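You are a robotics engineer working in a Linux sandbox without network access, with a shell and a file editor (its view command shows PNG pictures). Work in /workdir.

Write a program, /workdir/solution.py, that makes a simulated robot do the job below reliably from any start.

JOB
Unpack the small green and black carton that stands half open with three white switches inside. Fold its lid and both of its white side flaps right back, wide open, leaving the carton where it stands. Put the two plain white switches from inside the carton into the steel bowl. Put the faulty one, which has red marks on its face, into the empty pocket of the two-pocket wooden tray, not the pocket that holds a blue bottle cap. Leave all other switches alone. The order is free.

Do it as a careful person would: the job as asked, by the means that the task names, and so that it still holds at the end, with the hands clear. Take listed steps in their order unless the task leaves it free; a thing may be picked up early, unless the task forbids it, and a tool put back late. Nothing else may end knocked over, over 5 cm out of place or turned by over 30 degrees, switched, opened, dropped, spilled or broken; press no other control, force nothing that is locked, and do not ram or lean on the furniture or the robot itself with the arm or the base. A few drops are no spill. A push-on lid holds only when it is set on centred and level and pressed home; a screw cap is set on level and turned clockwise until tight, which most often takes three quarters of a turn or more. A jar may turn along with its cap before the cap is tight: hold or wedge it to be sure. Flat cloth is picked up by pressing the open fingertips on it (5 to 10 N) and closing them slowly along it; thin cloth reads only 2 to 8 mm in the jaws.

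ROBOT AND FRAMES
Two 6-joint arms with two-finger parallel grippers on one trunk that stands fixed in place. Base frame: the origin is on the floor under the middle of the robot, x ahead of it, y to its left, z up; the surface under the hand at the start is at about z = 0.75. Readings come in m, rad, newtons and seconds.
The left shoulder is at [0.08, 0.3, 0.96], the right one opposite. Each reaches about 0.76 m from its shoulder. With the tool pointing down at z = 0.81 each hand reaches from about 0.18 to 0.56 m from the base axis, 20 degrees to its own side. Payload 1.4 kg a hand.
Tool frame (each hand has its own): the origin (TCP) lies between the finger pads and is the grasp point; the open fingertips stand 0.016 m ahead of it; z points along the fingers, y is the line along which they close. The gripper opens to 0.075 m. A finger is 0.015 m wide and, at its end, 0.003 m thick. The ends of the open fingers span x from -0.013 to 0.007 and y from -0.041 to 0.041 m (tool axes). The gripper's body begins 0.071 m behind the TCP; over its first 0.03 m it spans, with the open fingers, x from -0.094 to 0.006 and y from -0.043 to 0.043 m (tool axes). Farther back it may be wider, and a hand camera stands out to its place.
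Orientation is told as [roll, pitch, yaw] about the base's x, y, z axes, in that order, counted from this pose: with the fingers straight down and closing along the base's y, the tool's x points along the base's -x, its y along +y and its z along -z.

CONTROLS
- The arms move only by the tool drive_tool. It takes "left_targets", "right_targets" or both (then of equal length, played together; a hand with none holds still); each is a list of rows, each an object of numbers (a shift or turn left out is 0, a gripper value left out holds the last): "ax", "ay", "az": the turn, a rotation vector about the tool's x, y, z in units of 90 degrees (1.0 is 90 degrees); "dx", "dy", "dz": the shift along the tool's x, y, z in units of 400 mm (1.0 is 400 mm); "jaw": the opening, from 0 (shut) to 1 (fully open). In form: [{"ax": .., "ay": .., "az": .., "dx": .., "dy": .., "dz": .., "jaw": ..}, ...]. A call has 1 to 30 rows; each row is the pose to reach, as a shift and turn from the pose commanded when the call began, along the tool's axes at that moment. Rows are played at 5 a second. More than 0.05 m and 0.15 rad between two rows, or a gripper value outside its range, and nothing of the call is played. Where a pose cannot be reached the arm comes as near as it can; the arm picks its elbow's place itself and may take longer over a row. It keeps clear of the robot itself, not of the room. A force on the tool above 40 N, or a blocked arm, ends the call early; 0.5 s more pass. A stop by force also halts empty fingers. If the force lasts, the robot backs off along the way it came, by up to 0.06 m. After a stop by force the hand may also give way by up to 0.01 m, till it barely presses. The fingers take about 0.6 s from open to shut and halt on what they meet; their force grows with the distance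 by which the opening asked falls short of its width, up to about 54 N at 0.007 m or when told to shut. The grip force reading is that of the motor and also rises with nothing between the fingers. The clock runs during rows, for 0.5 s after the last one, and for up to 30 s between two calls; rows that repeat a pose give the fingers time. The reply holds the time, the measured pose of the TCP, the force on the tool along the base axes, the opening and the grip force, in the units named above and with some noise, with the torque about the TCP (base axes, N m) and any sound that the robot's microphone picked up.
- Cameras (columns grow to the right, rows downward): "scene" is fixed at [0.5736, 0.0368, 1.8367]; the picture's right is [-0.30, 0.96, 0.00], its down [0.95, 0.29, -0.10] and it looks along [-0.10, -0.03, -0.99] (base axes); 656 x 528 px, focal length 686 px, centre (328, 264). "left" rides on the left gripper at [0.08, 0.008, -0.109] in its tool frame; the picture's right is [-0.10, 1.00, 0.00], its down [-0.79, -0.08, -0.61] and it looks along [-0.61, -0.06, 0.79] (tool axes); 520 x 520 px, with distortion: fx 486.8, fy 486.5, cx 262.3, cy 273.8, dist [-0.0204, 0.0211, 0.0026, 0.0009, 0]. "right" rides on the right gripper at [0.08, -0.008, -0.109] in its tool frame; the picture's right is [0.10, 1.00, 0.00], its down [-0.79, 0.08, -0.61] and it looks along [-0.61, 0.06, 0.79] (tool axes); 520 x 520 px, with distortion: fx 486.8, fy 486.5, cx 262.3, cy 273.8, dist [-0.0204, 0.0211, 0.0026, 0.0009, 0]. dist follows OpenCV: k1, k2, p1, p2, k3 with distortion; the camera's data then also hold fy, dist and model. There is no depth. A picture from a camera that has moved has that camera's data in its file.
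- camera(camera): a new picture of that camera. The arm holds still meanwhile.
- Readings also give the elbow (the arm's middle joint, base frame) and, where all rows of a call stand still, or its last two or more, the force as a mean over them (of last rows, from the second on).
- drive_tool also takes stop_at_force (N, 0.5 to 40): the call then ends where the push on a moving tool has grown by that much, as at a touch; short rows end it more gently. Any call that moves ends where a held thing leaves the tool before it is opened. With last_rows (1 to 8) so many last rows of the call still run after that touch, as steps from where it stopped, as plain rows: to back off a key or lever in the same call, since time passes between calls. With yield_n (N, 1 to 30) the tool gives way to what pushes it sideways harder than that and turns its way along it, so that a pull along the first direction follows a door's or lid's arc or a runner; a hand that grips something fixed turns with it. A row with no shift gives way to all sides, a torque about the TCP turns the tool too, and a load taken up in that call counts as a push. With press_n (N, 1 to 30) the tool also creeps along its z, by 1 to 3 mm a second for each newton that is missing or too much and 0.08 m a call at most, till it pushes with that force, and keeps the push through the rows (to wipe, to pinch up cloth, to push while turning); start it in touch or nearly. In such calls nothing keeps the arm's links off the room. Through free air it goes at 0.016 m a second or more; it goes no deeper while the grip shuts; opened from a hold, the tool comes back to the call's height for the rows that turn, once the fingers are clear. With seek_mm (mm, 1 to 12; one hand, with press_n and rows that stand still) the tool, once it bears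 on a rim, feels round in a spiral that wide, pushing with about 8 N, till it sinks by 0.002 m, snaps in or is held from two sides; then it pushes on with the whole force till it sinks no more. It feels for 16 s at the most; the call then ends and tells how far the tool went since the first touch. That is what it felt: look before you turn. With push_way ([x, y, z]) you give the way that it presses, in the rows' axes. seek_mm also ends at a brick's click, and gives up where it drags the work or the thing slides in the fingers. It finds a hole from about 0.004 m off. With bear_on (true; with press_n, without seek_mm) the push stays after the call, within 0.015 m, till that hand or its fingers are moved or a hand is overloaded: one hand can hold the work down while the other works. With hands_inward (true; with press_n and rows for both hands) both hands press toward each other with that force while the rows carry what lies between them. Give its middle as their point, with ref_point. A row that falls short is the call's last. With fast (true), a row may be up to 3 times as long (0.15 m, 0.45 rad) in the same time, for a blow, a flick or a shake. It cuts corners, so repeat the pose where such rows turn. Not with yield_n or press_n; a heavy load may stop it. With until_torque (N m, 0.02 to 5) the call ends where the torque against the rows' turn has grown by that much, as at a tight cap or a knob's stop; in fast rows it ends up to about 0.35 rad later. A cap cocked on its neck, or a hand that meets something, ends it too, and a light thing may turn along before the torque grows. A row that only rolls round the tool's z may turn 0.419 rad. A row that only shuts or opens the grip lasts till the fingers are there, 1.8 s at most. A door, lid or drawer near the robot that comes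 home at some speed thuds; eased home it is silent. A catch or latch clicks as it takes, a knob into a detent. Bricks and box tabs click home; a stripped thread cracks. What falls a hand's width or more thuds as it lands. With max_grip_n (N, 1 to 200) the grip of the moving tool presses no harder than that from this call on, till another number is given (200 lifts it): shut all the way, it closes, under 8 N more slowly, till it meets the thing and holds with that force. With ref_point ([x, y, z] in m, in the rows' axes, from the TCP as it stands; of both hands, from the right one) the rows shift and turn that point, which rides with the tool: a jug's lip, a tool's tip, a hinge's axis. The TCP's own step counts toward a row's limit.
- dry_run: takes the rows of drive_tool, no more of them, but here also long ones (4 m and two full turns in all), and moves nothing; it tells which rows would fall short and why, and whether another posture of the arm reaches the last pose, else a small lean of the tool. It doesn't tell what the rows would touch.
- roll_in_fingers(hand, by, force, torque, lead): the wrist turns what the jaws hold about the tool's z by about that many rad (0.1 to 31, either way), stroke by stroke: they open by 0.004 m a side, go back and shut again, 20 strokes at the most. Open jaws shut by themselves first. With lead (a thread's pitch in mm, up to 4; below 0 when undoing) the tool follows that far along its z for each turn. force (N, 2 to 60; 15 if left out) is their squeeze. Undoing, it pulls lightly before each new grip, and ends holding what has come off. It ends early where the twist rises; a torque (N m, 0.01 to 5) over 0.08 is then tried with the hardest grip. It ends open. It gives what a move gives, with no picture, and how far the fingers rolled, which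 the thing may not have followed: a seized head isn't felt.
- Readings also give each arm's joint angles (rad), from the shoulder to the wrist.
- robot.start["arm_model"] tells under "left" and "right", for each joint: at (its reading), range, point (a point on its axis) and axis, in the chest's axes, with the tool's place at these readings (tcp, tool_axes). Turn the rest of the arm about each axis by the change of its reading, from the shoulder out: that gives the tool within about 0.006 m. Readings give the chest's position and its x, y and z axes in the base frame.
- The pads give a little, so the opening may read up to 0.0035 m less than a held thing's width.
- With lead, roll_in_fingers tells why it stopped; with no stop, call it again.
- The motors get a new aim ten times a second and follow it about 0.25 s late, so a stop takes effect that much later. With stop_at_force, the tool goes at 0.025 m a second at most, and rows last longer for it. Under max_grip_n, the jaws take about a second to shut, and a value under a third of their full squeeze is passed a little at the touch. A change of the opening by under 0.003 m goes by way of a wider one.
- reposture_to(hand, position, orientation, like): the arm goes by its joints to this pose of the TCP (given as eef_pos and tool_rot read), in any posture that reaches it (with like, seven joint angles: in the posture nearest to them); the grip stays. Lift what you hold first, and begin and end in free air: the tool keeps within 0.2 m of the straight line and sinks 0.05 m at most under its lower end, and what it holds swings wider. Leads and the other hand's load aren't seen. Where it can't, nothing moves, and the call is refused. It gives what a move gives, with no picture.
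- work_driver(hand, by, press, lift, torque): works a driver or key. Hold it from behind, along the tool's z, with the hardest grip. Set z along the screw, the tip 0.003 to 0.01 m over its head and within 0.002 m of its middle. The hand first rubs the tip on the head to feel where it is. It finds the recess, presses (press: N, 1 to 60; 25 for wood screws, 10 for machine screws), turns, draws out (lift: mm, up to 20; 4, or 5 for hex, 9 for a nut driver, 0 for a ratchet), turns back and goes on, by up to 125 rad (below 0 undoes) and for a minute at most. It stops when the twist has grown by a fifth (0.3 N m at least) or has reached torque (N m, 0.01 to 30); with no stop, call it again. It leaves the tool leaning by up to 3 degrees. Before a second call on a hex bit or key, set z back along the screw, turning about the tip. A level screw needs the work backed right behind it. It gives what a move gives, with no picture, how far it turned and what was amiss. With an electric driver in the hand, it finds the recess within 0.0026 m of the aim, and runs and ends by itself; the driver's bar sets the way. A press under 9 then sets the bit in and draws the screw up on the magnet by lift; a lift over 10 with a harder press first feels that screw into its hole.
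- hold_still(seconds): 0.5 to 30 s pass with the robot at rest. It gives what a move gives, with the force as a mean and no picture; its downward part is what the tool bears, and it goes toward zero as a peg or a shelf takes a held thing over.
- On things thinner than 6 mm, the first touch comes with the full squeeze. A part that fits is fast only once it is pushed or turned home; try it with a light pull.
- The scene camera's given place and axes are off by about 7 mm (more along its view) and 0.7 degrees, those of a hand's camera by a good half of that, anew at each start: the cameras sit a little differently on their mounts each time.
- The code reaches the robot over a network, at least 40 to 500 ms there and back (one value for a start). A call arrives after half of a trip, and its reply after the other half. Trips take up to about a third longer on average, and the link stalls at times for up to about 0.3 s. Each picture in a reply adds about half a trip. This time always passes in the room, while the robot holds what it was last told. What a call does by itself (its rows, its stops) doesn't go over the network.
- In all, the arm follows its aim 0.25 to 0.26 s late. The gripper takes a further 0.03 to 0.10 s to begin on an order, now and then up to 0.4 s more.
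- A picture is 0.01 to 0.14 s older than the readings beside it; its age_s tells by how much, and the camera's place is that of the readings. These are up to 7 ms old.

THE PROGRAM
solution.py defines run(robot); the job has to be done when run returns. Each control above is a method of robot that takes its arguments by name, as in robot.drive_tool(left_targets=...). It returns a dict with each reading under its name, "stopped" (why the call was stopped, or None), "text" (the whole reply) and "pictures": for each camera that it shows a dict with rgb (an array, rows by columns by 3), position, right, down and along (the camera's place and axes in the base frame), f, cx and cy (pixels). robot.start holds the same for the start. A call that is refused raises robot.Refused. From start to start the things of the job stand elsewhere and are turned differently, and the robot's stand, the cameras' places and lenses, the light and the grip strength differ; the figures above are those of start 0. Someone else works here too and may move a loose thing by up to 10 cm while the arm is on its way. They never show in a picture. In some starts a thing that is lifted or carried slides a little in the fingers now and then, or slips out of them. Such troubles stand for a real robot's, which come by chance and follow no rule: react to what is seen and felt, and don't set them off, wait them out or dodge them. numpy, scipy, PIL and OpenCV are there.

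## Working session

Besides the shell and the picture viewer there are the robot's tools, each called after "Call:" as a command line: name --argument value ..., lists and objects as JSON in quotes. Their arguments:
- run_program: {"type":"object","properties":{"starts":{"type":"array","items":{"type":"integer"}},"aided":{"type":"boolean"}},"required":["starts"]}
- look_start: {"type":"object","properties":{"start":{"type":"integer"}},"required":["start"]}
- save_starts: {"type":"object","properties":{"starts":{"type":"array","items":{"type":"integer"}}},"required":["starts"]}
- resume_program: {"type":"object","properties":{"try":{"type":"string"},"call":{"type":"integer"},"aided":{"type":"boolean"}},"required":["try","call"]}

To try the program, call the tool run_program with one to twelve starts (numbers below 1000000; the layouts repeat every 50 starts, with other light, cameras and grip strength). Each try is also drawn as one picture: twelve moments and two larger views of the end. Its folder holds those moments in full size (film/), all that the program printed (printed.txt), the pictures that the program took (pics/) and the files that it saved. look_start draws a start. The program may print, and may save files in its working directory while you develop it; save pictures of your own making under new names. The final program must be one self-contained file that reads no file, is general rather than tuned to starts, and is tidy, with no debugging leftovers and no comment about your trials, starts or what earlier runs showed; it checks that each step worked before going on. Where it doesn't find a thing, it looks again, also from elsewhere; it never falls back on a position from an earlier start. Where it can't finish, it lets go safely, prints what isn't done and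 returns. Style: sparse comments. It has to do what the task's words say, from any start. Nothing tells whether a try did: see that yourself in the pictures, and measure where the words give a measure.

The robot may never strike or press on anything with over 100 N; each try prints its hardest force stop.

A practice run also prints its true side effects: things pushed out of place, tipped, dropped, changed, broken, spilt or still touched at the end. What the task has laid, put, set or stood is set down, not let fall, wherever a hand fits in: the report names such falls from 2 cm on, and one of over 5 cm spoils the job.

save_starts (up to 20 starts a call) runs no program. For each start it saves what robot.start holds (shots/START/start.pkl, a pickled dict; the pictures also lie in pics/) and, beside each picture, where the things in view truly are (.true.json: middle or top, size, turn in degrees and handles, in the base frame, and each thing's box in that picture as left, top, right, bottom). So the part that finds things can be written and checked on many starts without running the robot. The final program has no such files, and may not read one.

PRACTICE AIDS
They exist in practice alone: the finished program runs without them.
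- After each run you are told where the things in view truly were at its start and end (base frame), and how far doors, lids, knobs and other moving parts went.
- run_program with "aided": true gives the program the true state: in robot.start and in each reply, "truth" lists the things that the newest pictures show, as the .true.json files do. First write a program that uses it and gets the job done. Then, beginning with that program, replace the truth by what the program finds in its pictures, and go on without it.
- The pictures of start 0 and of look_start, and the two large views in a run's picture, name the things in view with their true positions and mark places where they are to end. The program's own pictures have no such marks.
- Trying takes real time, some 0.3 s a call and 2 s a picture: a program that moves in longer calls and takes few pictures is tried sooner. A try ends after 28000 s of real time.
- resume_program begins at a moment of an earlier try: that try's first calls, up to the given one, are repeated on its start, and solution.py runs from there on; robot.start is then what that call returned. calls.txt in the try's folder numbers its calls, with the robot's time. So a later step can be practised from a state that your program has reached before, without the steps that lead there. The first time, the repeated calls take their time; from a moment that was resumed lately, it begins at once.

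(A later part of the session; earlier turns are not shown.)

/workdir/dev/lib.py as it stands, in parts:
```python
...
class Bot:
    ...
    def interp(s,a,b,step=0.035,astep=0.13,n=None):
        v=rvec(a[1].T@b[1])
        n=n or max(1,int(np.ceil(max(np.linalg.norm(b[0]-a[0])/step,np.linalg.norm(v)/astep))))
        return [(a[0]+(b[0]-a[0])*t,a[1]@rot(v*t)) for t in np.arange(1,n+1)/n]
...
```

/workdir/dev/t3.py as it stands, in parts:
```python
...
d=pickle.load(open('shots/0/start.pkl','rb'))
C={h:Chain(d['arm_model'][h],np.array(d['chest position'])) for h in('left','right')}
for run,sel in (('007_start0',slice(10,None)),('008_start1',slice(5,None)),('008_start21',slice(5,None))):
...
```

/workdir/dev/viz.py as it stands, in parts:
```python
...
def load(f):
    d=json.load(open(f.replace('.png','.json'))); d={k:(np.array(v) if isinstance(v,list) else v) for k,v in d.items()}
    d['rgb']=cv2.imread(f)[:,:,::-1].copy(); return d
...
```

View /workdir/view/a.png

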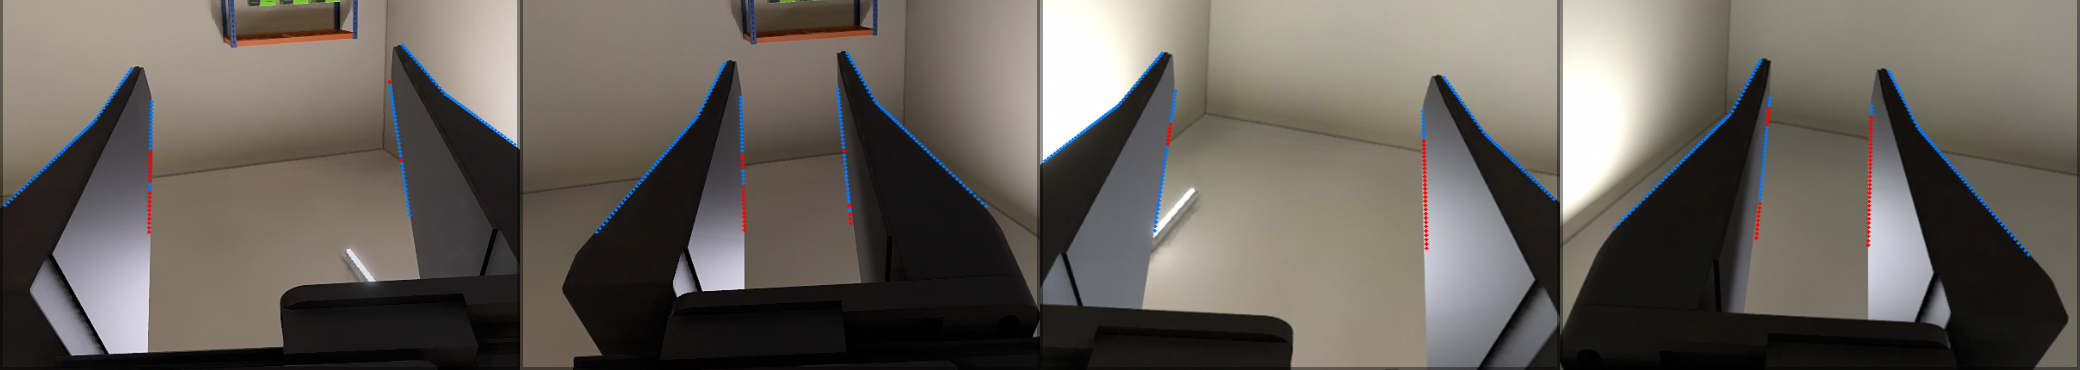

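```bash
cd /workdir
mkdir -p src; cat > src/a_head.py <<'E'
"""Opens the carton wide, then sorts its switches into the steel bowl and the wooden tray."""
import itertools

import cv2
import numpy as np
from scipy.spatial.transform import Rotation

TABLE = 0.75
UP = np.array([0.0, 0.0, 1.0])
DOWN_POSE = np.diag([-1.0, 1.0, -1.0])
JAW = 0.075
rad = np.radians


class Retry(Exception):
    """A step didn't work out; the robot looks again and decides anew."""


def rot(v):
    v = np.asarray(v, float)
    return Rotation.from_rotvec(v.reshape(-1, 3)).as_matrix().reshape(v.shape + (3,))


def rvec(R):
    return Rotation.from_matrix(R).as_rotvec()


def about(axis, angle):
    return rot(np.multiply.outer(angle, np.eye(3)[axis]))


def facing(heading, tilt, roll=0.0):
    return about(2, heading) @ about(1, -tilt) @ DOWN_POSE @ about(2, roll)


def turned(R, v):
    return (R @ np.asarray(v)[..., None])[..., 0]


def square(M):
    u, _, v = np.linalg.svd(np.array(M, float))
    return u @ v


def grid(*axes):
    return np.array(list(itertools.product(*axes)), float).T


def span(a, b, n):
    return np.linspace(np.array(a, float), np.array(b, float), n)


def frame(s):
    return np.array([s[0], s[1], TABLE]), about(2, s[2])


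def world(s, P):
    t, R = frame(s)
    return np.asarray(P) @ R.T + t


def local(s, P):
    t, R = frame(s)
    return (np.asarray(P) - t) @ R


E
cat > src/b_models.py <<'E'
# ---------------------------------------------------------------- shapes

LID, LEFT_FLAP, RIGHT_FLAP = 3, 4, 5
LEAF_NAME = {LID: "lid", LEFT_FLAP: "left flap", RIGHT_FLAP: "right flap"}
LEAF_OPEN = {LID: rad(170), LEFT_FLAP: rad(175), RIGHT_FLAP: rad(175)}
BOWL_WALL = [(0.0, 0.002), (0.035, 0.002), (0.048, 0.02), (0.059, 0.046)]
CUP_WALL = [(0.03, 0.0), (0.032, 0.075), (0.0, 0.075)]
POCKET = 0.044
SWITCH = np.array([0.029, 0.0135, 0.0085])


def line(a, b, bright=(0, 0, 0)):
    """An edge, with the direction in which its brighter side lies (zero if unknown)."""
    return [np.array([a, b, bright], float)]


def outline(points, bright=0):
    mid = np.mean(points, axis=0)
    return [np.array([points[i - 1], points[i], bright * (mid - points[i])]) for i in range(len(points))]


def rect(hx, hy, z, x=0.0):
    return np.array([(x - hx, -hy, z), (x + hx, -hy, z), (x + hx, hy, z), (x - hx, hy, z)])


def ring(r, z, n=32):
    a = np.arange(n) * 2 * np.pi / n
    return np.c_[r * np.cos(a), r * np.sin(a), np.full(n, z)]


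def walls(hx, hy, top, x=0.0):
    lo, hi = rect(hx, hy, 0, x), rect(hx, hy, top, x)
    return [np.array([lo[i - 1], lo[i], hi[i], hi[i - 1]]) for i in range(4)]


def placed(t, R, edges, faces=()):
    edges = np.array(edges) @ R.T
    edges[:, :2] += t
    return edges, [f @ R.T + t for f in faces]


def join(*models):
    return np.concatenate([m[0] for m in models]), [f for m in models for f in m[1]]


def leaf_point(leaf, angle, r, along, inward=0.0):
    """A point of the lid or a flap in the carton's frame, r from its hinge."""
    out = -r * np.cos(angle) - inward * np.sin(angle)
    up = r * np.sin(angle) - inward * np.cos(angle)
    out, up, along = np.broadcast_arrays(out, up, along)
    if leaf == LID:
        return np.stack([0.062 + out, along, 0.066 + up], -1)
    return np.stack([along, (0.099 + out) * (1 if leaf == LEFT_FLAP else -1), 0.063 + up], -1)


def leaf_faces(leaf, angle):
    if leaf == LID:
        wide = np.array([-1, -1, 1, 1])
        return [leaf_point(leaf, angle, np.array([0, 0.125, 0.125, 0]), 0.1 * wide),
                leaf_point(leaf, angle, 0.121, 0.096 * wide, np.array([0, 0.025, 0.025, 0]))]
    return [leaf_point(leaf, angle, np.array([0, 0.0695, 0.0695, 0]), np.array([-0.0595, -0.027, 0.057, 0.0605]))]


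def carton_model(s):
    leaves = [f for leaf in LEAF_NAME for f in leaf_faces(leaf, s[leaf])]
    edges = line((-0.0625, -0.1, 0.065), (-0.0625, 0.1, 0.065), (1, 0, 0))
    edges += line((-0.0605, -0.098, 0.065), (-0.0605, 0.098, 0.065), (-1, 0, 0))
    edges += line((-0.0625, -0.0245, 0.064), (-0.0625, -0.0165, 0.002), (0, 1, 0))
    edges += outline(rect(0.0625, 0.1, 0.001))
    for corner in rect(0.0625, 0.1, 0.0):
        edges += line(corner, corner + 0.064 * UP)
    for face in leaves:
        edges += outline(face)
    return placed(*frame(s), edges, leaves + walls(0.0615, 0.099, 0.065) + [rect(0.0625, 0.1, 0.004)])


def tray_model(s):
    """The empty pocket lies towards +x."""
    edges = outline(rect(0.095, 0.0515, 0.055), 1) + outline(rect(0.086, 0.0425, 0.055), -1)
    for x in (-0.003, 0.003):
        edges += line((x, -0.042, 0.049), (x, 0.042, 0.049), (-x, 0, 0))
    return placed(*frame(s), edges, walls(0.09, 0.047, 0.054))


def bowl_model(s):
    return placed(*frame(s), outline(ring(0.06, 0.046), 1))


def cup_model(s):
    return placed(*frame(s), outline(ring(0.032, 0.075, 20), 1))


def finger_model(width):
    edges = []
    for s in (1, -1):
        back = [(0.0064, s * (width / 2 + t), z) for t, z in ((0.0028, 0.0155), (0.0074, -0.0108), (0.0229, -0.0475))]
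        edges += line(back[0], back[1], (0, s, 0)) + line(back[1], back[2], (0, s, 0))
        edges += line((-0.006, s * width / 2, 0.0155), (-0.029, s * width / 2, -0.0195))
    return np.array(edges), []


def finger_points(width):
    z = np.linspace(0.016, -0.056, 16)
    thick = np.interp(-z, [-0.016, 0.011, 0.048, 0.056], [0.003, 0.0075, 0.023, 0.028])
    back = np.interp(-z, [-0.016, 0.02, 0.038, 0.056], [-0.005, -0.029, -0.05, -0.09])
    return np.concatenate([np.c_[x + 0 * z, s * (width / 2 + t + 0 * z), z] for s in (1, -1)
                           for x, t in ((0.007, 0), (0.007, thick), (back, thick / 2), (back / 2, thick))])


def body_balls(width):
    """The gripper's body, the wrist and the camera on its rod, as x, y, z, radius in the tool's frame."""
    half = max(width / 2 + 0.02, 0.036)
    balls = [(x, y, z, 0.009) for x in np.linspace(-0.086, -0.002, 6) for y in np.linspace(-half, half, 6)
             for z in (-0.066, -0.082)]
    balls += [(-0.044, 0, z, 0.031) for z in (-0.11, -0.135, -0.16, -0.19)] + [(-0.044, 0, -0.24, 0.045)]
    balls += [(x, 0, -0.122, 0.01) for x in np.linspace(-0.005, 0.07, 7)] + [(0.088, 0, -0.12, 0.024)]
    return np.array(balls)


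E
cat > src/c_view.py <<'E'
# ---------------------------------------------------------------- fitting shapes to pictures

def sample(img, uv):
    uv = np.asarray(uv, np.float32)
    flat = uv.reshape(-1, uv.shape[-2], 2)
    return cv2.remap(img, flat[..., 0], flat[..., 1], cv2.INTER_LINEAR).reshape(uv.shape[:-1] + img.shape[2:])


def edge_strength(gx, gy, nx, ny, signed):
    across = gx * nx + gy * ny
    e = np.maximum(np.where(signed, across, np.abs(across)) - 1.5 * np.abs(gy * nx - gx * ny) - 0.004, 0)
    return (e / (e + 0.04)).astype(np.float32)


def hidden(P, eye, faces):
    out = np.zeros(len(P), bool)
    d = eye - P
    for q in faces:
        n = np.cross(q[2] - q[0], q[3] - q[1])
        n /= np.linalg.norm(n)
        gap = (q[0] - P) @ n
        t = gap / (d @ n + 1e-12)
        inward = np.cross(n, np.roll(q, -1, 0) - q)
        inside = ((P + d * t[:, None]) @ inward.T > (q * inward).sum(1)).all(1)
        out |= (t > 0) & (t < 1) & (np.abs(gap) > 0.0022) & inside
    return out


class View:
    def __init__(self, pic):
        self.rgb = np.ascontiguousarray(pic["rgb"])
        self.pose = np.array(pic["position"], float), square(np.array([pic["right"], pic["down"], pic["along"]]).T)
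        self.f = np.array([pic["f"], pic.get("fy", pic["f"])])
        self.c = np.array([pic["cx"], pic["cy"]]) - 0.5
        self.dist = np.array(pic.get("dist", np.zeros(5)), float)
        self.grey = self.rgb.astype(np.float32) @ np.float32([0.3, 0.5, 0.2])
        self.tone = cv2.GaussianBlur(np.log(self.grey + 0.4 * np.median(self.grey) + 8), (0, 0), 0.8)
        self.gx = cv2.Sobel(self.tone, cv2.CV_32F, 1, 0, scale=0.125)
        self.gy = cv2.Sobel(self.tone, cv2.CV_32F, 0, 1, scale=0.125)
        self.free = np.zeros(self.grey.shape, np.float32)
        self.free[3:-3, 3:-3] = 1
        self.maps = {}

    def project(self, P, pose=None):
        p, R = pose or self.pose
        Q = (np.asarray(P) - p) @ R
        z = np.maximum(Q[..., 2], 1e-3)
        x, y = np.clip(Q[..., 0] / z, -4, 4), np.clip(Q[..., 1] / z, -4, 4)
        k1, k2, p1, p2 = self.dist[:4]
        r = np.minimum(x * x + y * y, 1.0)
        g = 1 + k1 * r + k2 * r * r
        u = x * g + 2 * p1 * x * y + p2 * (r + 2 * x * x)
        v = y * g + p1 * (r + 2 * y * y) + 2 * p2 * x * y
        return np.stack([u, v], -1) * self.f + self.c

    def at_height(self, uv, z):
        p, R = self.pose
        ray = R @ np.r_[(np.asarray(uv) - self.c) / self.f, 1]
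        return p + ray * (z - p[2]) / ray[2]

    def pixels_per_metre(self, P):
        return self.f[0] / max((P - self.pose[0]) @ self.pose[1][:, 2], 0.05)

    def cover(self, P, grow):
        hull = cv2.convexHull(np.clip(self.project(P), -2000, 2000).astype(np.int32))
        cv2.fillConvexPoly(self.free, hull, 0)
        cv2.polylines(self.free, [hull], True, 0, 2 * int(grow))

    def colours(self, P):
        return sample(self.rgb.astype(np.float32), self.project(P))

    def blobs(self, test, z, least):
        """Middles of the patches whose colour passes the test, largest first; least is an area in square metres."""
        r, g, b = np.moveaxis(cv2.GaussianBlur(self.rgb.astype(np.float32), (0, 0), 1.0), -1, 0)
        n, _, stats, mids = cv2.connectedComponentsWithStats((test(r, g, b) & (self.free > 0)).astype(np.uint8))
        found = [(stats[i, 4], self.at_height(mids[i], z)) for i in range(1, n)]
        return [P for area, P in sorted(found, key=lambda f: -f[0])
                if area > least * self.pixels_per_metre(P) ** 2 and in_workspace(P)]

    def edge_map(self, k, signed, blur):
        key = (k % (24 if signed else 12), signed, blur)
        if key not in self.maps:
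            a = k * np.pi / 12
            e = edge_strength(self.gx, self.gy, np.cos(a), np.sin(a), signed) * self.free
            e = cv2.dilate(e, np.ones((2 * blur - 1,) * 2, np.uint8))
            self.maps[key] = cv2.GaussianBlur(e, (0, 0), 0.8 * blur) - 0.2 * self.free
        return self.maps[key]


def in_workspace(P):
    return 0.2 < P[0] < 0.95 and abs(P[1]) < 0.6


class Marks:
    """Points along those edges of a model that a camera sees."""

    def __init__(self, view, model, pose=None, spacing=6, margin=0, cover=()):
        edges, faces = model
        pose = pose or view.pose
        ends = np.clip(view.project(edges[:, :2], pose), -200, 850)
        count = np.clip(np.linalg.norm(ends[:, 0] - ends[:, 1], axis=1) / spacing, 1, 60).astype(int)
        which = np.repeat(np.arange(len(edges)), count)
        t = np.concatenate([(np.arange(n) + 0.5) / n for n in count])[:, None]
        e = edges[which]
        P = e[:, 0] + (e[:, 1] - e[:, 0]) * t
        uv = view.project(P, pose)
        d = view.project(P + 0.01 * (e[:, 1] - e[:, 0]), pose) - uv
        n = np.c_[-d[:, 1], d[:, 0]] / (np.linalg.norm(d, axis=1)[:, None] + 1e-9)
        n[((view.project(P + 0.01 * e[:, 2], pose) - uv) * n).sum(1) < 0] *= -1
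        keep = ~hidden(P, pose[0], list(faces) + list(cover)) & ((P - pose[0]) @ pose[1][:, 2] > 0.03)
        if margin:
            keep &= ((uv > -margin) & (uv < np.array(view.free.shape[::-1]) + margin)).all(1)
        else:
            keep &= sample(view.free, uv) > 0.99
        self.which, self.t, self.uv, self.n = which[keep], t[keep], uv[keep], n[keep]
        self.signed, self.share = e[keep, 2].any(1), keep.mean()
        self.hit = np.zeros(keep.sum())

    def points(self, edges):
        e = edges[self.which]
        return e[:, 0] + (e[:, 1] - e[:, 0]) * self.t

    def best_shift(self, view, reach, blur):
        """The shift within reach pixels that lays the marks best on the picture's edges, and its merit."""
        size = 2 * reach + 1
        total = np.zeros((size, size), np.float32)
        h, w = view.free.shape
        bins = np.round(np.arctan2(self.n[:, 1], self.n[:, 0]) * 12 / np.pi).astype(int)
        for (u, v), k, signed in zip((np.round(self.uv).astype(int) - reach).tolist(), bins.tolist(), self.signed.tolist()):
            u0, v0, u1, v1 = max(u, 0), max(v, 0), min(u + size, w), min(v + size, h)
            if u1 > u0 and v1 > v0:
                total[v0 - v:v1 - v, u0 - u:u1 - u] += view.edge_map(k, signed, blur)[v0:v1, u0:u1]
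        v, u = np.unravel_index(total.argmax(), total.shape)
        return total[v, u] / (len(bins) + 4), np.array([u - reach, v - reach])


class Fit:
    """Fits the parameters x of build(x) -> (model, camera pose) to a picture's edges, from wide to narrow search."""

    def __init__(self, view, build, x, sigma, widths, prior=None, spacing=6, cover=()):
        self.x, sigma = np.array(x, float), np.array(sigma, float)
        prior = self.x.copy() if prior is None else prior
        loose = np.flatnonzero(sigma > 0)
        self.score, self.spread = 0.0, sigma.copy()
        for width in widths:
            self.marks = marks = Marks(view, *build(self.x), spacing, cover=cover)
            if len(marks.uv) < 6:
                return
            steps = np.arange(-width, width + 0.01, 0.5)
            uv = marks.uv[:, None] + steps[:, None] * marks.n[:, None]
            e = edge_strength(sample(view.gx, uv), sample(view.gy, uv), marks.n[:, :1], marks.n[:, 1:], marks.signed[:, None])
            e *= sample(view.free, uv) * (e >= np.roll(e, 1, 1)) * (e >= np.roll(e, -1, 1))
            e[:, [0, -1]] = 0
            best = (e * np.exp(-0.7 * (steps / width) ** 2)).argmax(1)
            weight, gap = e[np.arange(len(e)), best], steps[best]
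            J = np.zeros((len(gap), len(loose)))
            for k, i in enumerate(loose):
                model, pose = build(self.x + 1e-4 * np.eye(len(sigma))[i])
                J[:, k] = ((view.project(marks.points(model[0]), pose) - marks.uv) * marks.n).sum(1) * 1e4
            step = np.zeros(len(loose))
            for _ in range(5):
                w = 0.3 * weight / (1 + ((gap - J @ step) / (0.3 * width)) ** 2) / max(1, width / 3) ** 2
                self.information = (J.T * w) @ J
                H = self.information + np.diag(sigma[loose] ** -2)
                step = np.linalg.solve(H, (J.T * w) @ gap + (prior - self.x)[loose] / sigma[loose] ** 2)
            self.x[loose] += step
        marks.hit = (np.abs(gap - J @ step) < min(1.6, 0.5 * width)) * np.minimum(weight / 0.3, 1)
        self.score = marks.hit.mean()
        self.spread[loose] = np.sqrt(np.diag(np.linalg.inv(H)))


def search(view, model, seeds, reach, sigma, keep=3, cover=(), blur=2):
    """Fits of a model (x, y, ...) from its most promising seeds, each free to shift by reach metres; best first."""
    def shifted(s, metres, blur):
        shape = model(s)
        mid = shape[0][:, 0].mean(0)
        marks = Marks(view, shape, spacing=7, margin=30, cover=cover)
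        merit, duv = marks.best_shift(view, int(min(metres * view.pixels_per_metre(mid), 120)) + 1, blur)
        s = np.array(s, float)
        s[:2] += (view.at_height(view.project(mid) + duv, mid[2]) - mid)[:2]
        return merit, s

    rough = sorted((shifted(s, reach, blur) for s in seeds), key=lambda r: -r[0])[:keep]
    fits = [Fit(view, lambda x: (model(x), view.pose), shifted(s, 0.01, blur)[1], sigma, [5, 4, 3, 2.5, 2], spacing=4, cover=cover)
            for _, s in rough]
    return sorted(fits, key=lambda f: -f.score)


def around(P, reach, step):
    offsets = np.arange(-round(reach / step), round(reach / step) + 1) * step
    return [(P[0] + dx, P[1] + dy) for dx in offsets for dy in offsets]


def is_green(r, g, b):
    return (g > 1.12 * r) & (g > 1.35 * b) & (g > 50)


def is_blue(r, g, b):
    return (b > 1.35 * r) & (b > 1.2 * g) & (b > 45)


CARTON_SIGMA = [0.02, 0.02, 0.1, 0.15, 0.15, 0.15]
TRAY_SIGMA = [0.02, 0.02, 0.1]
ROUND_SIGMA = [0.02, 0.02, 0]


def fit_leaves(view, s):
    """Tries every angle of the lid and the flaps, then fits the whole carton."""
    s = np.array(s)
    for leaf in LEAF_NAME:
        def merit(angle):
            trial = np.r_[s[:leaf], angle, s[leaf + 1:]]
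            faces = carton_model(trial)[1]
            edges = [e for f in leaf_faces(leaf, angle) for e in outline(f)[1:]]
            marks = Marks(view, (placed(*frame(s), edges)[0], faces), spacing=4)
            return marks.best_shift(view, 0, 1)[0] - 0.04 * abs(angle - s[leaf])
        s[leaf] = max(np.linspace(rad(20), LEAF_OPEN[leaf], 45), key=merit)
    return Fit(view, lambda x: (carton_model(x), view.pose), s, CARTON_SIGMA, [3, 2.5, 2], spacing=4)


def find_carton(view, last):
    if last is None:
        seeds = [(*xy, a, rad(86), rad(65), rad(65)) for P in view.blobs(is_green, TABLE + 0.16, 8e-4)[:2]
                 for xy in around(P, 0.07, 0.07) for a in rad(np.arange(0, 360, 8))]
    else:
        seeds = [(*xy, last[2] + a, *last[3:]) for xy in around(last, 0.08, 0.08) for a in rad(np.arange(-35, 36, 7))]
    fits = search(view, carton_model, seeds, 0.05, CARTON_SIGMA, blur=3)
    return fit_leaves(view, fits[0].x) if fits else None


def find_tray(view, last):
    """The tray is the two-pocket frame around a blue cap."""
    seeds = [(P[0] + POCKET * np.cos(a), P[1] + POCKET * np.sin(a), a)
             for P in view.blobs(is_blue, TABLE + 0.02, 2e-4)[:4] for a in rad(np.arange(0, 360, 6))]
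    fits = search(view, tray_model, seeds, 0.03, TRAY_SIGMA)
    return fits[0] if fits else None


def find_round(view, model, radius, height, test):
    seeds = [(*xy, 0) for xy in around((0.58, 0.0), 0.55, 0.11) if in_workspace(xy)]
    for fit in search(view, model, seeds, 0.06, ROUND_SIGMA, keep=8):
        inner, outer = (np.median(view.colours(world(fit.x, ring(k * radius, height))), axis=0) for k in (0.8, 1.25))
        if fit.marks.share > 0.5 and test(inner, outer):
            return fit
    return None


def find_bowl(view, last):
    return find_round(view, bowl_model, 0.06, 0.046, lambda c, around: c.min() > 0.6 * c.max() and c.sum() > 1.1 * around.sum())


def find_cup(view, last):
    return find_round(view, cup_model, 0.032, 0.075, lambda c, around: c.min() > 0.5 * c.max())


E
cat > dev/dbg.py <<'E'
import numpy as np, cv2, pickle, json
def draw(view, marks, scale=1, box=None):
    im = cv2.resize((view.rgb * (0.6 + 0.4 * view.free[..., None])).astype('u1'), None, fx=scale, fy=scale, interpolation=cv2.INTER_CUBIC)
    for m in marks:
        for uv, h in zip(m.uv, m.hit):
            cv2.circle(im, tuple(np.round(((uv + .5) * scale - .5) * 8).astype(int)), 9, (0, 120, 255) if h > 0.5 else (255, 0, 0), -1, cv2.LINE_AA, 3)
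    return im
def sheet(ims, cols, name):
    h = max(i.shape[0] for i in ims); w = max(i.shape[1] for i in ims)
    W = np.zeros((h * ((len(ims) + cols - 1) // cols), w * cols, 3), 'u1')
    for k, i in enumerate(ims): W[k // cols * h:k // cols * h + i.shape[0], k % cols * w:k % cols * w + i.shape[1]] = i
    cv2.imwrite(name, W[:, :, ::-1])
def things(T):
    g=lambda n:[t for t in T if t['name']==n]; o={}
    try:
        lid=g('small pale green carton lid')[0]; fl=g('small pale green carton left flap')[0]; fr=g('small pale green carton right flap')[0]
        a,b=np.array(fl['pivot']),np.array(fr['pivot']); yaw=np.arctan2(-(a-b)[0],(a-b)[1]); c=(a+b)/2
        o['carton']=np.array([c[0],c[1],yaw,*np.radians([lid['now'],fl['now'],fr['now']])])
    except IndexError: pass
    for k,n in (('bowl','steel bowl'),('cup','plastic cup')):
        if g(n): o[k]=np.array([*g(n)[0]['centre'][:2],0])
    if g('divided wooden tray'): t=g('divided wooden tray')[0]; o['tray']=np.array([*t['centre'][:2],np.radians((t['yaw']+360)%360-180)])
    o['sw']=[t for t in T if t['name'] in('piano switch','red-crossed returned switch')]
    return o
def shot(s):
    return pickle.load(open(f'/workdir/shots/{s}/start.pkl','rb')),things(json.load(open(f'/workdir/shots/{s}/pics/000_scene.true.json'))['things'])
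E
cat > dev/t5.py <<'E'
import sys,time,glob; sys.path.insert(0,'dev')
from dbg import *
for f in sorted(glob.glob('src/[abc]_*.py')): exec(open(f).read())
for s in map(int,sys.argv[1:]):
    d,T=shot(s); V=View(d['pictures']['scene']); o=f'{s:2}'
    for k,fn in (('carton',find_carton),('tray',find_tray),('bowl',find_bowl),('cup',find_cup)):
        t0=time.time(); f=fn(V,None)
        if f is None: o+=f' | {k} none'; continue
        e=f.x-T[k]; e[2]=(e[2]+np.pi)%(2*np.pi)-np.pi
        o+=f' | {k} {f.score:.2f} {(e[:2]*1e3).round().astype(int)} {np.degrees(e[2:]).round().astype(int) if k in("carton","tray") else ""} {time.time()-t0:.0f}s'
    print(o,flush=True)
E
export OMP_NUM_THREADS=1; python3 dev/t5.py $(seq 0 24) > /tmp/a & python3 dev/t5.py $(seq 25 49) > /tmp/b; wait; cat /tmp/a /tmp/b | sed -E 's/ +/ /g'
```

```text
 0 | carton 0.80 [ 7 -8] [ 0 -74 23 17] 3s | tray 0.78 [ 5 -4] [-1] 1s | bowl 1.00 [ 7 -9] 0s | cup 0.68 [ 9 -8] 0s
 1 | carton 0.78 [0 4] [ 0 -11 1 -3] 4s | tray none | bowl 0.75 [-5 0] 0s | cup 0.70 [207 68] 0s
 2 | carton 0.59 [-14 20] [ 1 -71 13 31] 2s | tray 0.59 [-8 18] [0] 0s | bowl 0.56 [-15 22] 0s | cup 0.62 [-176 -550] 0s
 3 | carton 0.71 [-7 -3] [ 0 -64 32 11] 2s | tray 0.60 [-9 -7] [0] 0s | bowl 0.60 [-7 -1] 0s | cup 0.60 [-11 -2] 0s
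 4 | carton 0.70 [ 5 -1] [ 1 -58 18 24] 4s | tray 0.58 [ 8 -6] [0] 0s | bowl 0.57 [2 2] 0s | cup 0.55 [-2 -1] 0s
 5 | carton 0.58 [13 -7] [ 0 -66 25 0] 2s | tray 0.68 [16 -8] [0] 0s | bowl 0.81 [13 -6] 0s | cup 0.65 [12 -7] 0s
 6 | carton 0.72 [-9 -3] [ 0 -60 35 11] 2s | tray 0.64 [-14 -9] [0] 0s | bowl 0.69 [-8 -3] 0s | cup 0.65 [-12 -1] 0s
 7 | carton 0.78 [ 0 -8] [ 0 1 0 -1] 4s | tray 0.68 [ 2 -7] [0] 0s | bowl 0.87 [-3 -9] 0s | cup 1.00 [ 268 -522] 0s
 8 | carton 0.64 [ -6 -10] [ 0 -67 27 15] 2s | tray 0.73 [ -6 -13] [0] 0s | bowl 0.88 [ -5 -12] 0s | cup 0.55 [ -6 -10] 0s
 9 | carton 0.83 [-1 1] [ 0 -74 1 18] 2s | tray 0.76 [0 4] [0] 0s | bowl 1.00 [-3 2] 0s | cup 0.50 [-2 1] 0s
10 | carton 0.67 [-10 -2] [ 0 13 0 20] 4s | tray 0.57 [-3 -1] [0] 0s | bowl 0.97 [-12 -2] 0s | cup 0.60 [-12 -2] 0s
11 | carton 0.66 [ 10 -11] [ 0 -62 25 16] 2s | tray 0.87 [ 13 -10] [0] 0s | bowl 0.91 [ 10 -12] 0s | cup 0.60 [ 10 -13] 0s
12 | carton 0.75 [-11 -3] [ 0 -69 24 -1] 2s | tray 0.79 [-9 -3] [0] 0s | bowl 1.00 [-12 -3] 0s | cup 0.48 [168 -8] 0s
13 | carton 0.65 [ 12 -11] [ 0 -61 25 -1] 4s | tray 0.56 [ 11 -13] [0] 0s | bowl 0.98 [ 10 -11] 0s | cup 0.70 [ 9 -11] 0s
14 | carton 0.63 [ 4 -16] [ 0 -60 19 20] 4s | tray 0.54 [ 6 -13] [-1] 0s | bowl 1.00 [ 5 -20] 0s | cup 0.75 [ 7 -18] 0s
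15 | carton 0.68 [5 9] [ 0 -67 37 7] 3s | tray 0.84 [ 6 15] [0] 0s | bowl 1.00 [3 5] 0s | cup 0.41 [243 11] 0s
16 | carton 0.64 [5 2] [ 0 -64 9 33] 2s | tray 0.63 [4 5] [0] 0s | bowl 1.00 [ 5 -1] 0s | cup 0.65 [ 6 -3] 0s
17 | carton 0.70 [ 13 -10] [ -1 -67 16 24] 4s | tray 0.66 [ 12 -10] [-1] 0s | bowl 0.98 [ 13 -16] 0s | cup 0.54 [271 -11] 0s
18 | carton 0.69 [-11 3] [ 0 2 -1 2] 4s | tray 0.61 [-9 -1] [1] 0s | bowl 0.86 [-13 2] 0s | cup 1.00 [ 302 -577] 0s
19 | carton 0.73 [ 7 -10] [ 0 -69 18 24] 2s | tray 0.52 [ 8 -13] [-1] 0s | bowl 0.72 [ 7 -9] 0s | cup 0.55 [250 -51] 0s
20 | carton 0.67 [3 5] [ 0 -68 25 15] 2s | tray 0.73 [ 4 10] [0] 0s | bowl 0.90 [1 5] 0s | cup 0.70 [2 5] 0s
21 | carton 0.67 [ 7 19] [1 2 1 0] 4s | tray 0.83 [11 19] [1] 0s | bowl 0.51 [ 4 21] 0s | cup 1.00 [ 320 -546] 0s
22 | carton 0.59 [-10 12] [ 0 -67 20 22] 2s | tray 0.60 [-8 8] [-1] 0s | bowl 0.50 [-9 11] 0s | cup 0.50 [-12 13] 0s
23 | carton 0.70 [-1 -2] [ 0 1 12 29] 4s | tray none | bowl 0.83 [-3 -2] 0s | cup 0.60 [-2 -3] 0s
24 | carton 0.69 [ 5 -2] [ 0 -67 15 25] 2s | tray 0.72 [ 6 -1] [0] 0s | bowl 1.00 [ 3 -6] 0s | cup 0.66 [ 6 -6] 0s
25 | carton 0.64 [ 7 -4] [ 0 -62 19 24] 3s | tray 0.61 [10 -7] [-1] 1s | bowl 0.67 [11 -4] 0s | cup 0.50 [256 34] 0s
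26 | carton 0.77 [-12 8] [ 0 1 28 12] 4s | tray 0.57 [-12 10] [0] 0s | bowl 0.84 [-12 6] 0s | cup 0.90 [-11 6] 0s
27 | carton 0.64 [10 1] [ 0 -60 25 13] 2s | tray 0.76 [10 6] [0] 0s | bowl 1.00 [11 -2] 0s | cup 0.52 [15 -1] 0s
28 | carton 0.72 [-9 -4] [ 0 2 31 11] 2s | tray 0.72 [-10 -6] [0] 0s | bowl 0.88 [-8 -6] 0s | cup 0.65 [-9 -4] 0s
29 | carton 0.67 [-9 6] [ 0 2 -1 2] 4s | tray none | bowl 0.73 [-6 6] 0s | cup 1.00 [ 251 -518] 0s
30 | carton 0.73 [9 7] [ 0 -65 2 19] 2s | tray none | bowl 0.59 [10 10] 0s | cup 0.60 [ 8 12] 0s
31 | carton 0.64 [ 2 -11] [ 0 -61 0 19] 4s | tray 0.75 [ 0 -10] [0] 0s | bowl 1.00 [ 2 -14] 0s | cup 0.77 [ 4 -12] 0s
32 | carton 0.64 [ -7 -12] [-1 3 1 -1] 4s | tray 0.54 [-11 -11] [0] 0s | bowl 0.80 [-3 -9] 0s | cup 0.65 [-1 -5] 0s
33 | carton 0.72 [ -2 -22] [1 2 0 6] 4s | tray 0.53 [ 2 -26] [0] 0s | bowl 0.78 [ -3 -21] 0s | cup 0.65 [ -4 -24] 0s
34 | carton 0.72 [8 0] [ -1 -74 1 25] 4s | tray 0.65 [ 6 -1] [-1] 0s | bowl 0.84 [11 0] 0s | cup 0.60 [9 3] 0s
35 | carton 0.67 [ -5 -14] [ 0 -61 23 18] 2s | tray 0.62 [ 1 -12] [0] 0s | bowl 0.52 [ -6 -10] 0s | cup 0.60 [-8 -8] 0s
36 | carton 0.71 [-5 4] [ 0 -63 16 24] 2s | tray none | bowl 0.94 [-6 1] 0s | cup 0.60 [-6 2] 0s
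37 | carton 0.79 [ 3 25] [ 0 -11 23 14] 4s | tray 0.55 [ 1 31] [0] 0s | bowl 0.98 [ 2 21] 0s | cup 0.91 [ 5 20] 0s
38 | carton 0.75 [ 6 -7] [ 0 -68 1 25] 4s | tray 0.52 [ 5 -8] [-1] 0s | bowl 0.88 [ 7 -6] 0s | cup 0.47 [ 171 -591] 0s
39 | carton 0.78 [ 9 11] [ 1 -1 12 0] 4s | tray 0.70 [12 13] [1] 0s | bowl 1.00 [6 8] 0s | cup 0.75 [7 5] 0s
40 | carton 0.76 [ -3 -14] [ 0 2 1 10] 3s | tray 0.72 [ -3 -15] [0] 0s | bowl 0.78 [ -3 -14] 0s | cup 1.00 [ 368 -535] 0s
41 | carton 0.80 [ 3 -2] [ 0 1 0 27] 4s | tray 0.76 [ 2 -1] [0] 0s | bowl 0.88 [ 3 -3] 0s | cup 0.69 [ 4 -3] 0s
42 | carton 0.74 [ 5 25] [ 0 1 0 25] 4s | tray 0.66 [ 5 27] [0] 0s | bowl 0.70 [ 6 27] 0s | cup 1.00 [ 313 -542] 0s
43 | carton 0.76 [11 13] [ 0 -64 -1 25] 2s | tray 0.61 [ 8 13] [-1] 0s | bowl 0.66 [12 13] 0s | cup 0.55 [10 16] 0s
44 | carton 0.68 [ 3 12] [ 0 -62 -4 24] 4s | tray none | bowl 0.95 [ 1 10] 0s | cup 0.60 [2 9] 0s
45 | carton 0.64 [8 1] [ 1 -73 25 1] 2s | tray 0.75 [11 0] [0] 0s | bowl 0.78 [5 3] 0s | cup 0.65 [4 1] 0s
46 | carton 0.65 [ 2 -12] [ 0 -58 38 10] 2s | tray 0.70 [ 0 -14] [0] 0s | bowl 0.97 [ 2 -13] 0s | cup 0.60 [ 1 -12] 0s
47 | carton 0.74 [ 0 -3] [ 0 -63 18 25] 4s | tray 0.54 [ 2 -7] [0] 0s | bowl 0.50 [-1 0] 0s | cup 0.55 [-6 0] 0s
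48 | carton 0.73 [-1 -9] [ 0 -59 27 14] 2s | tray 0.80 [-1 -9] [0] 0s | bowl 1.00 [ -3 -10] 0s | cup 0.55 [ 210 -695] 0s
49 | carton 0.88 [6 4] [ 0 -70 28 14] 2s | tray 0.61 [8 4] [0] 0s | bowl 1.00 [ 5 -1] 0s | cup 0.89 [ 8 -1] 0s
```

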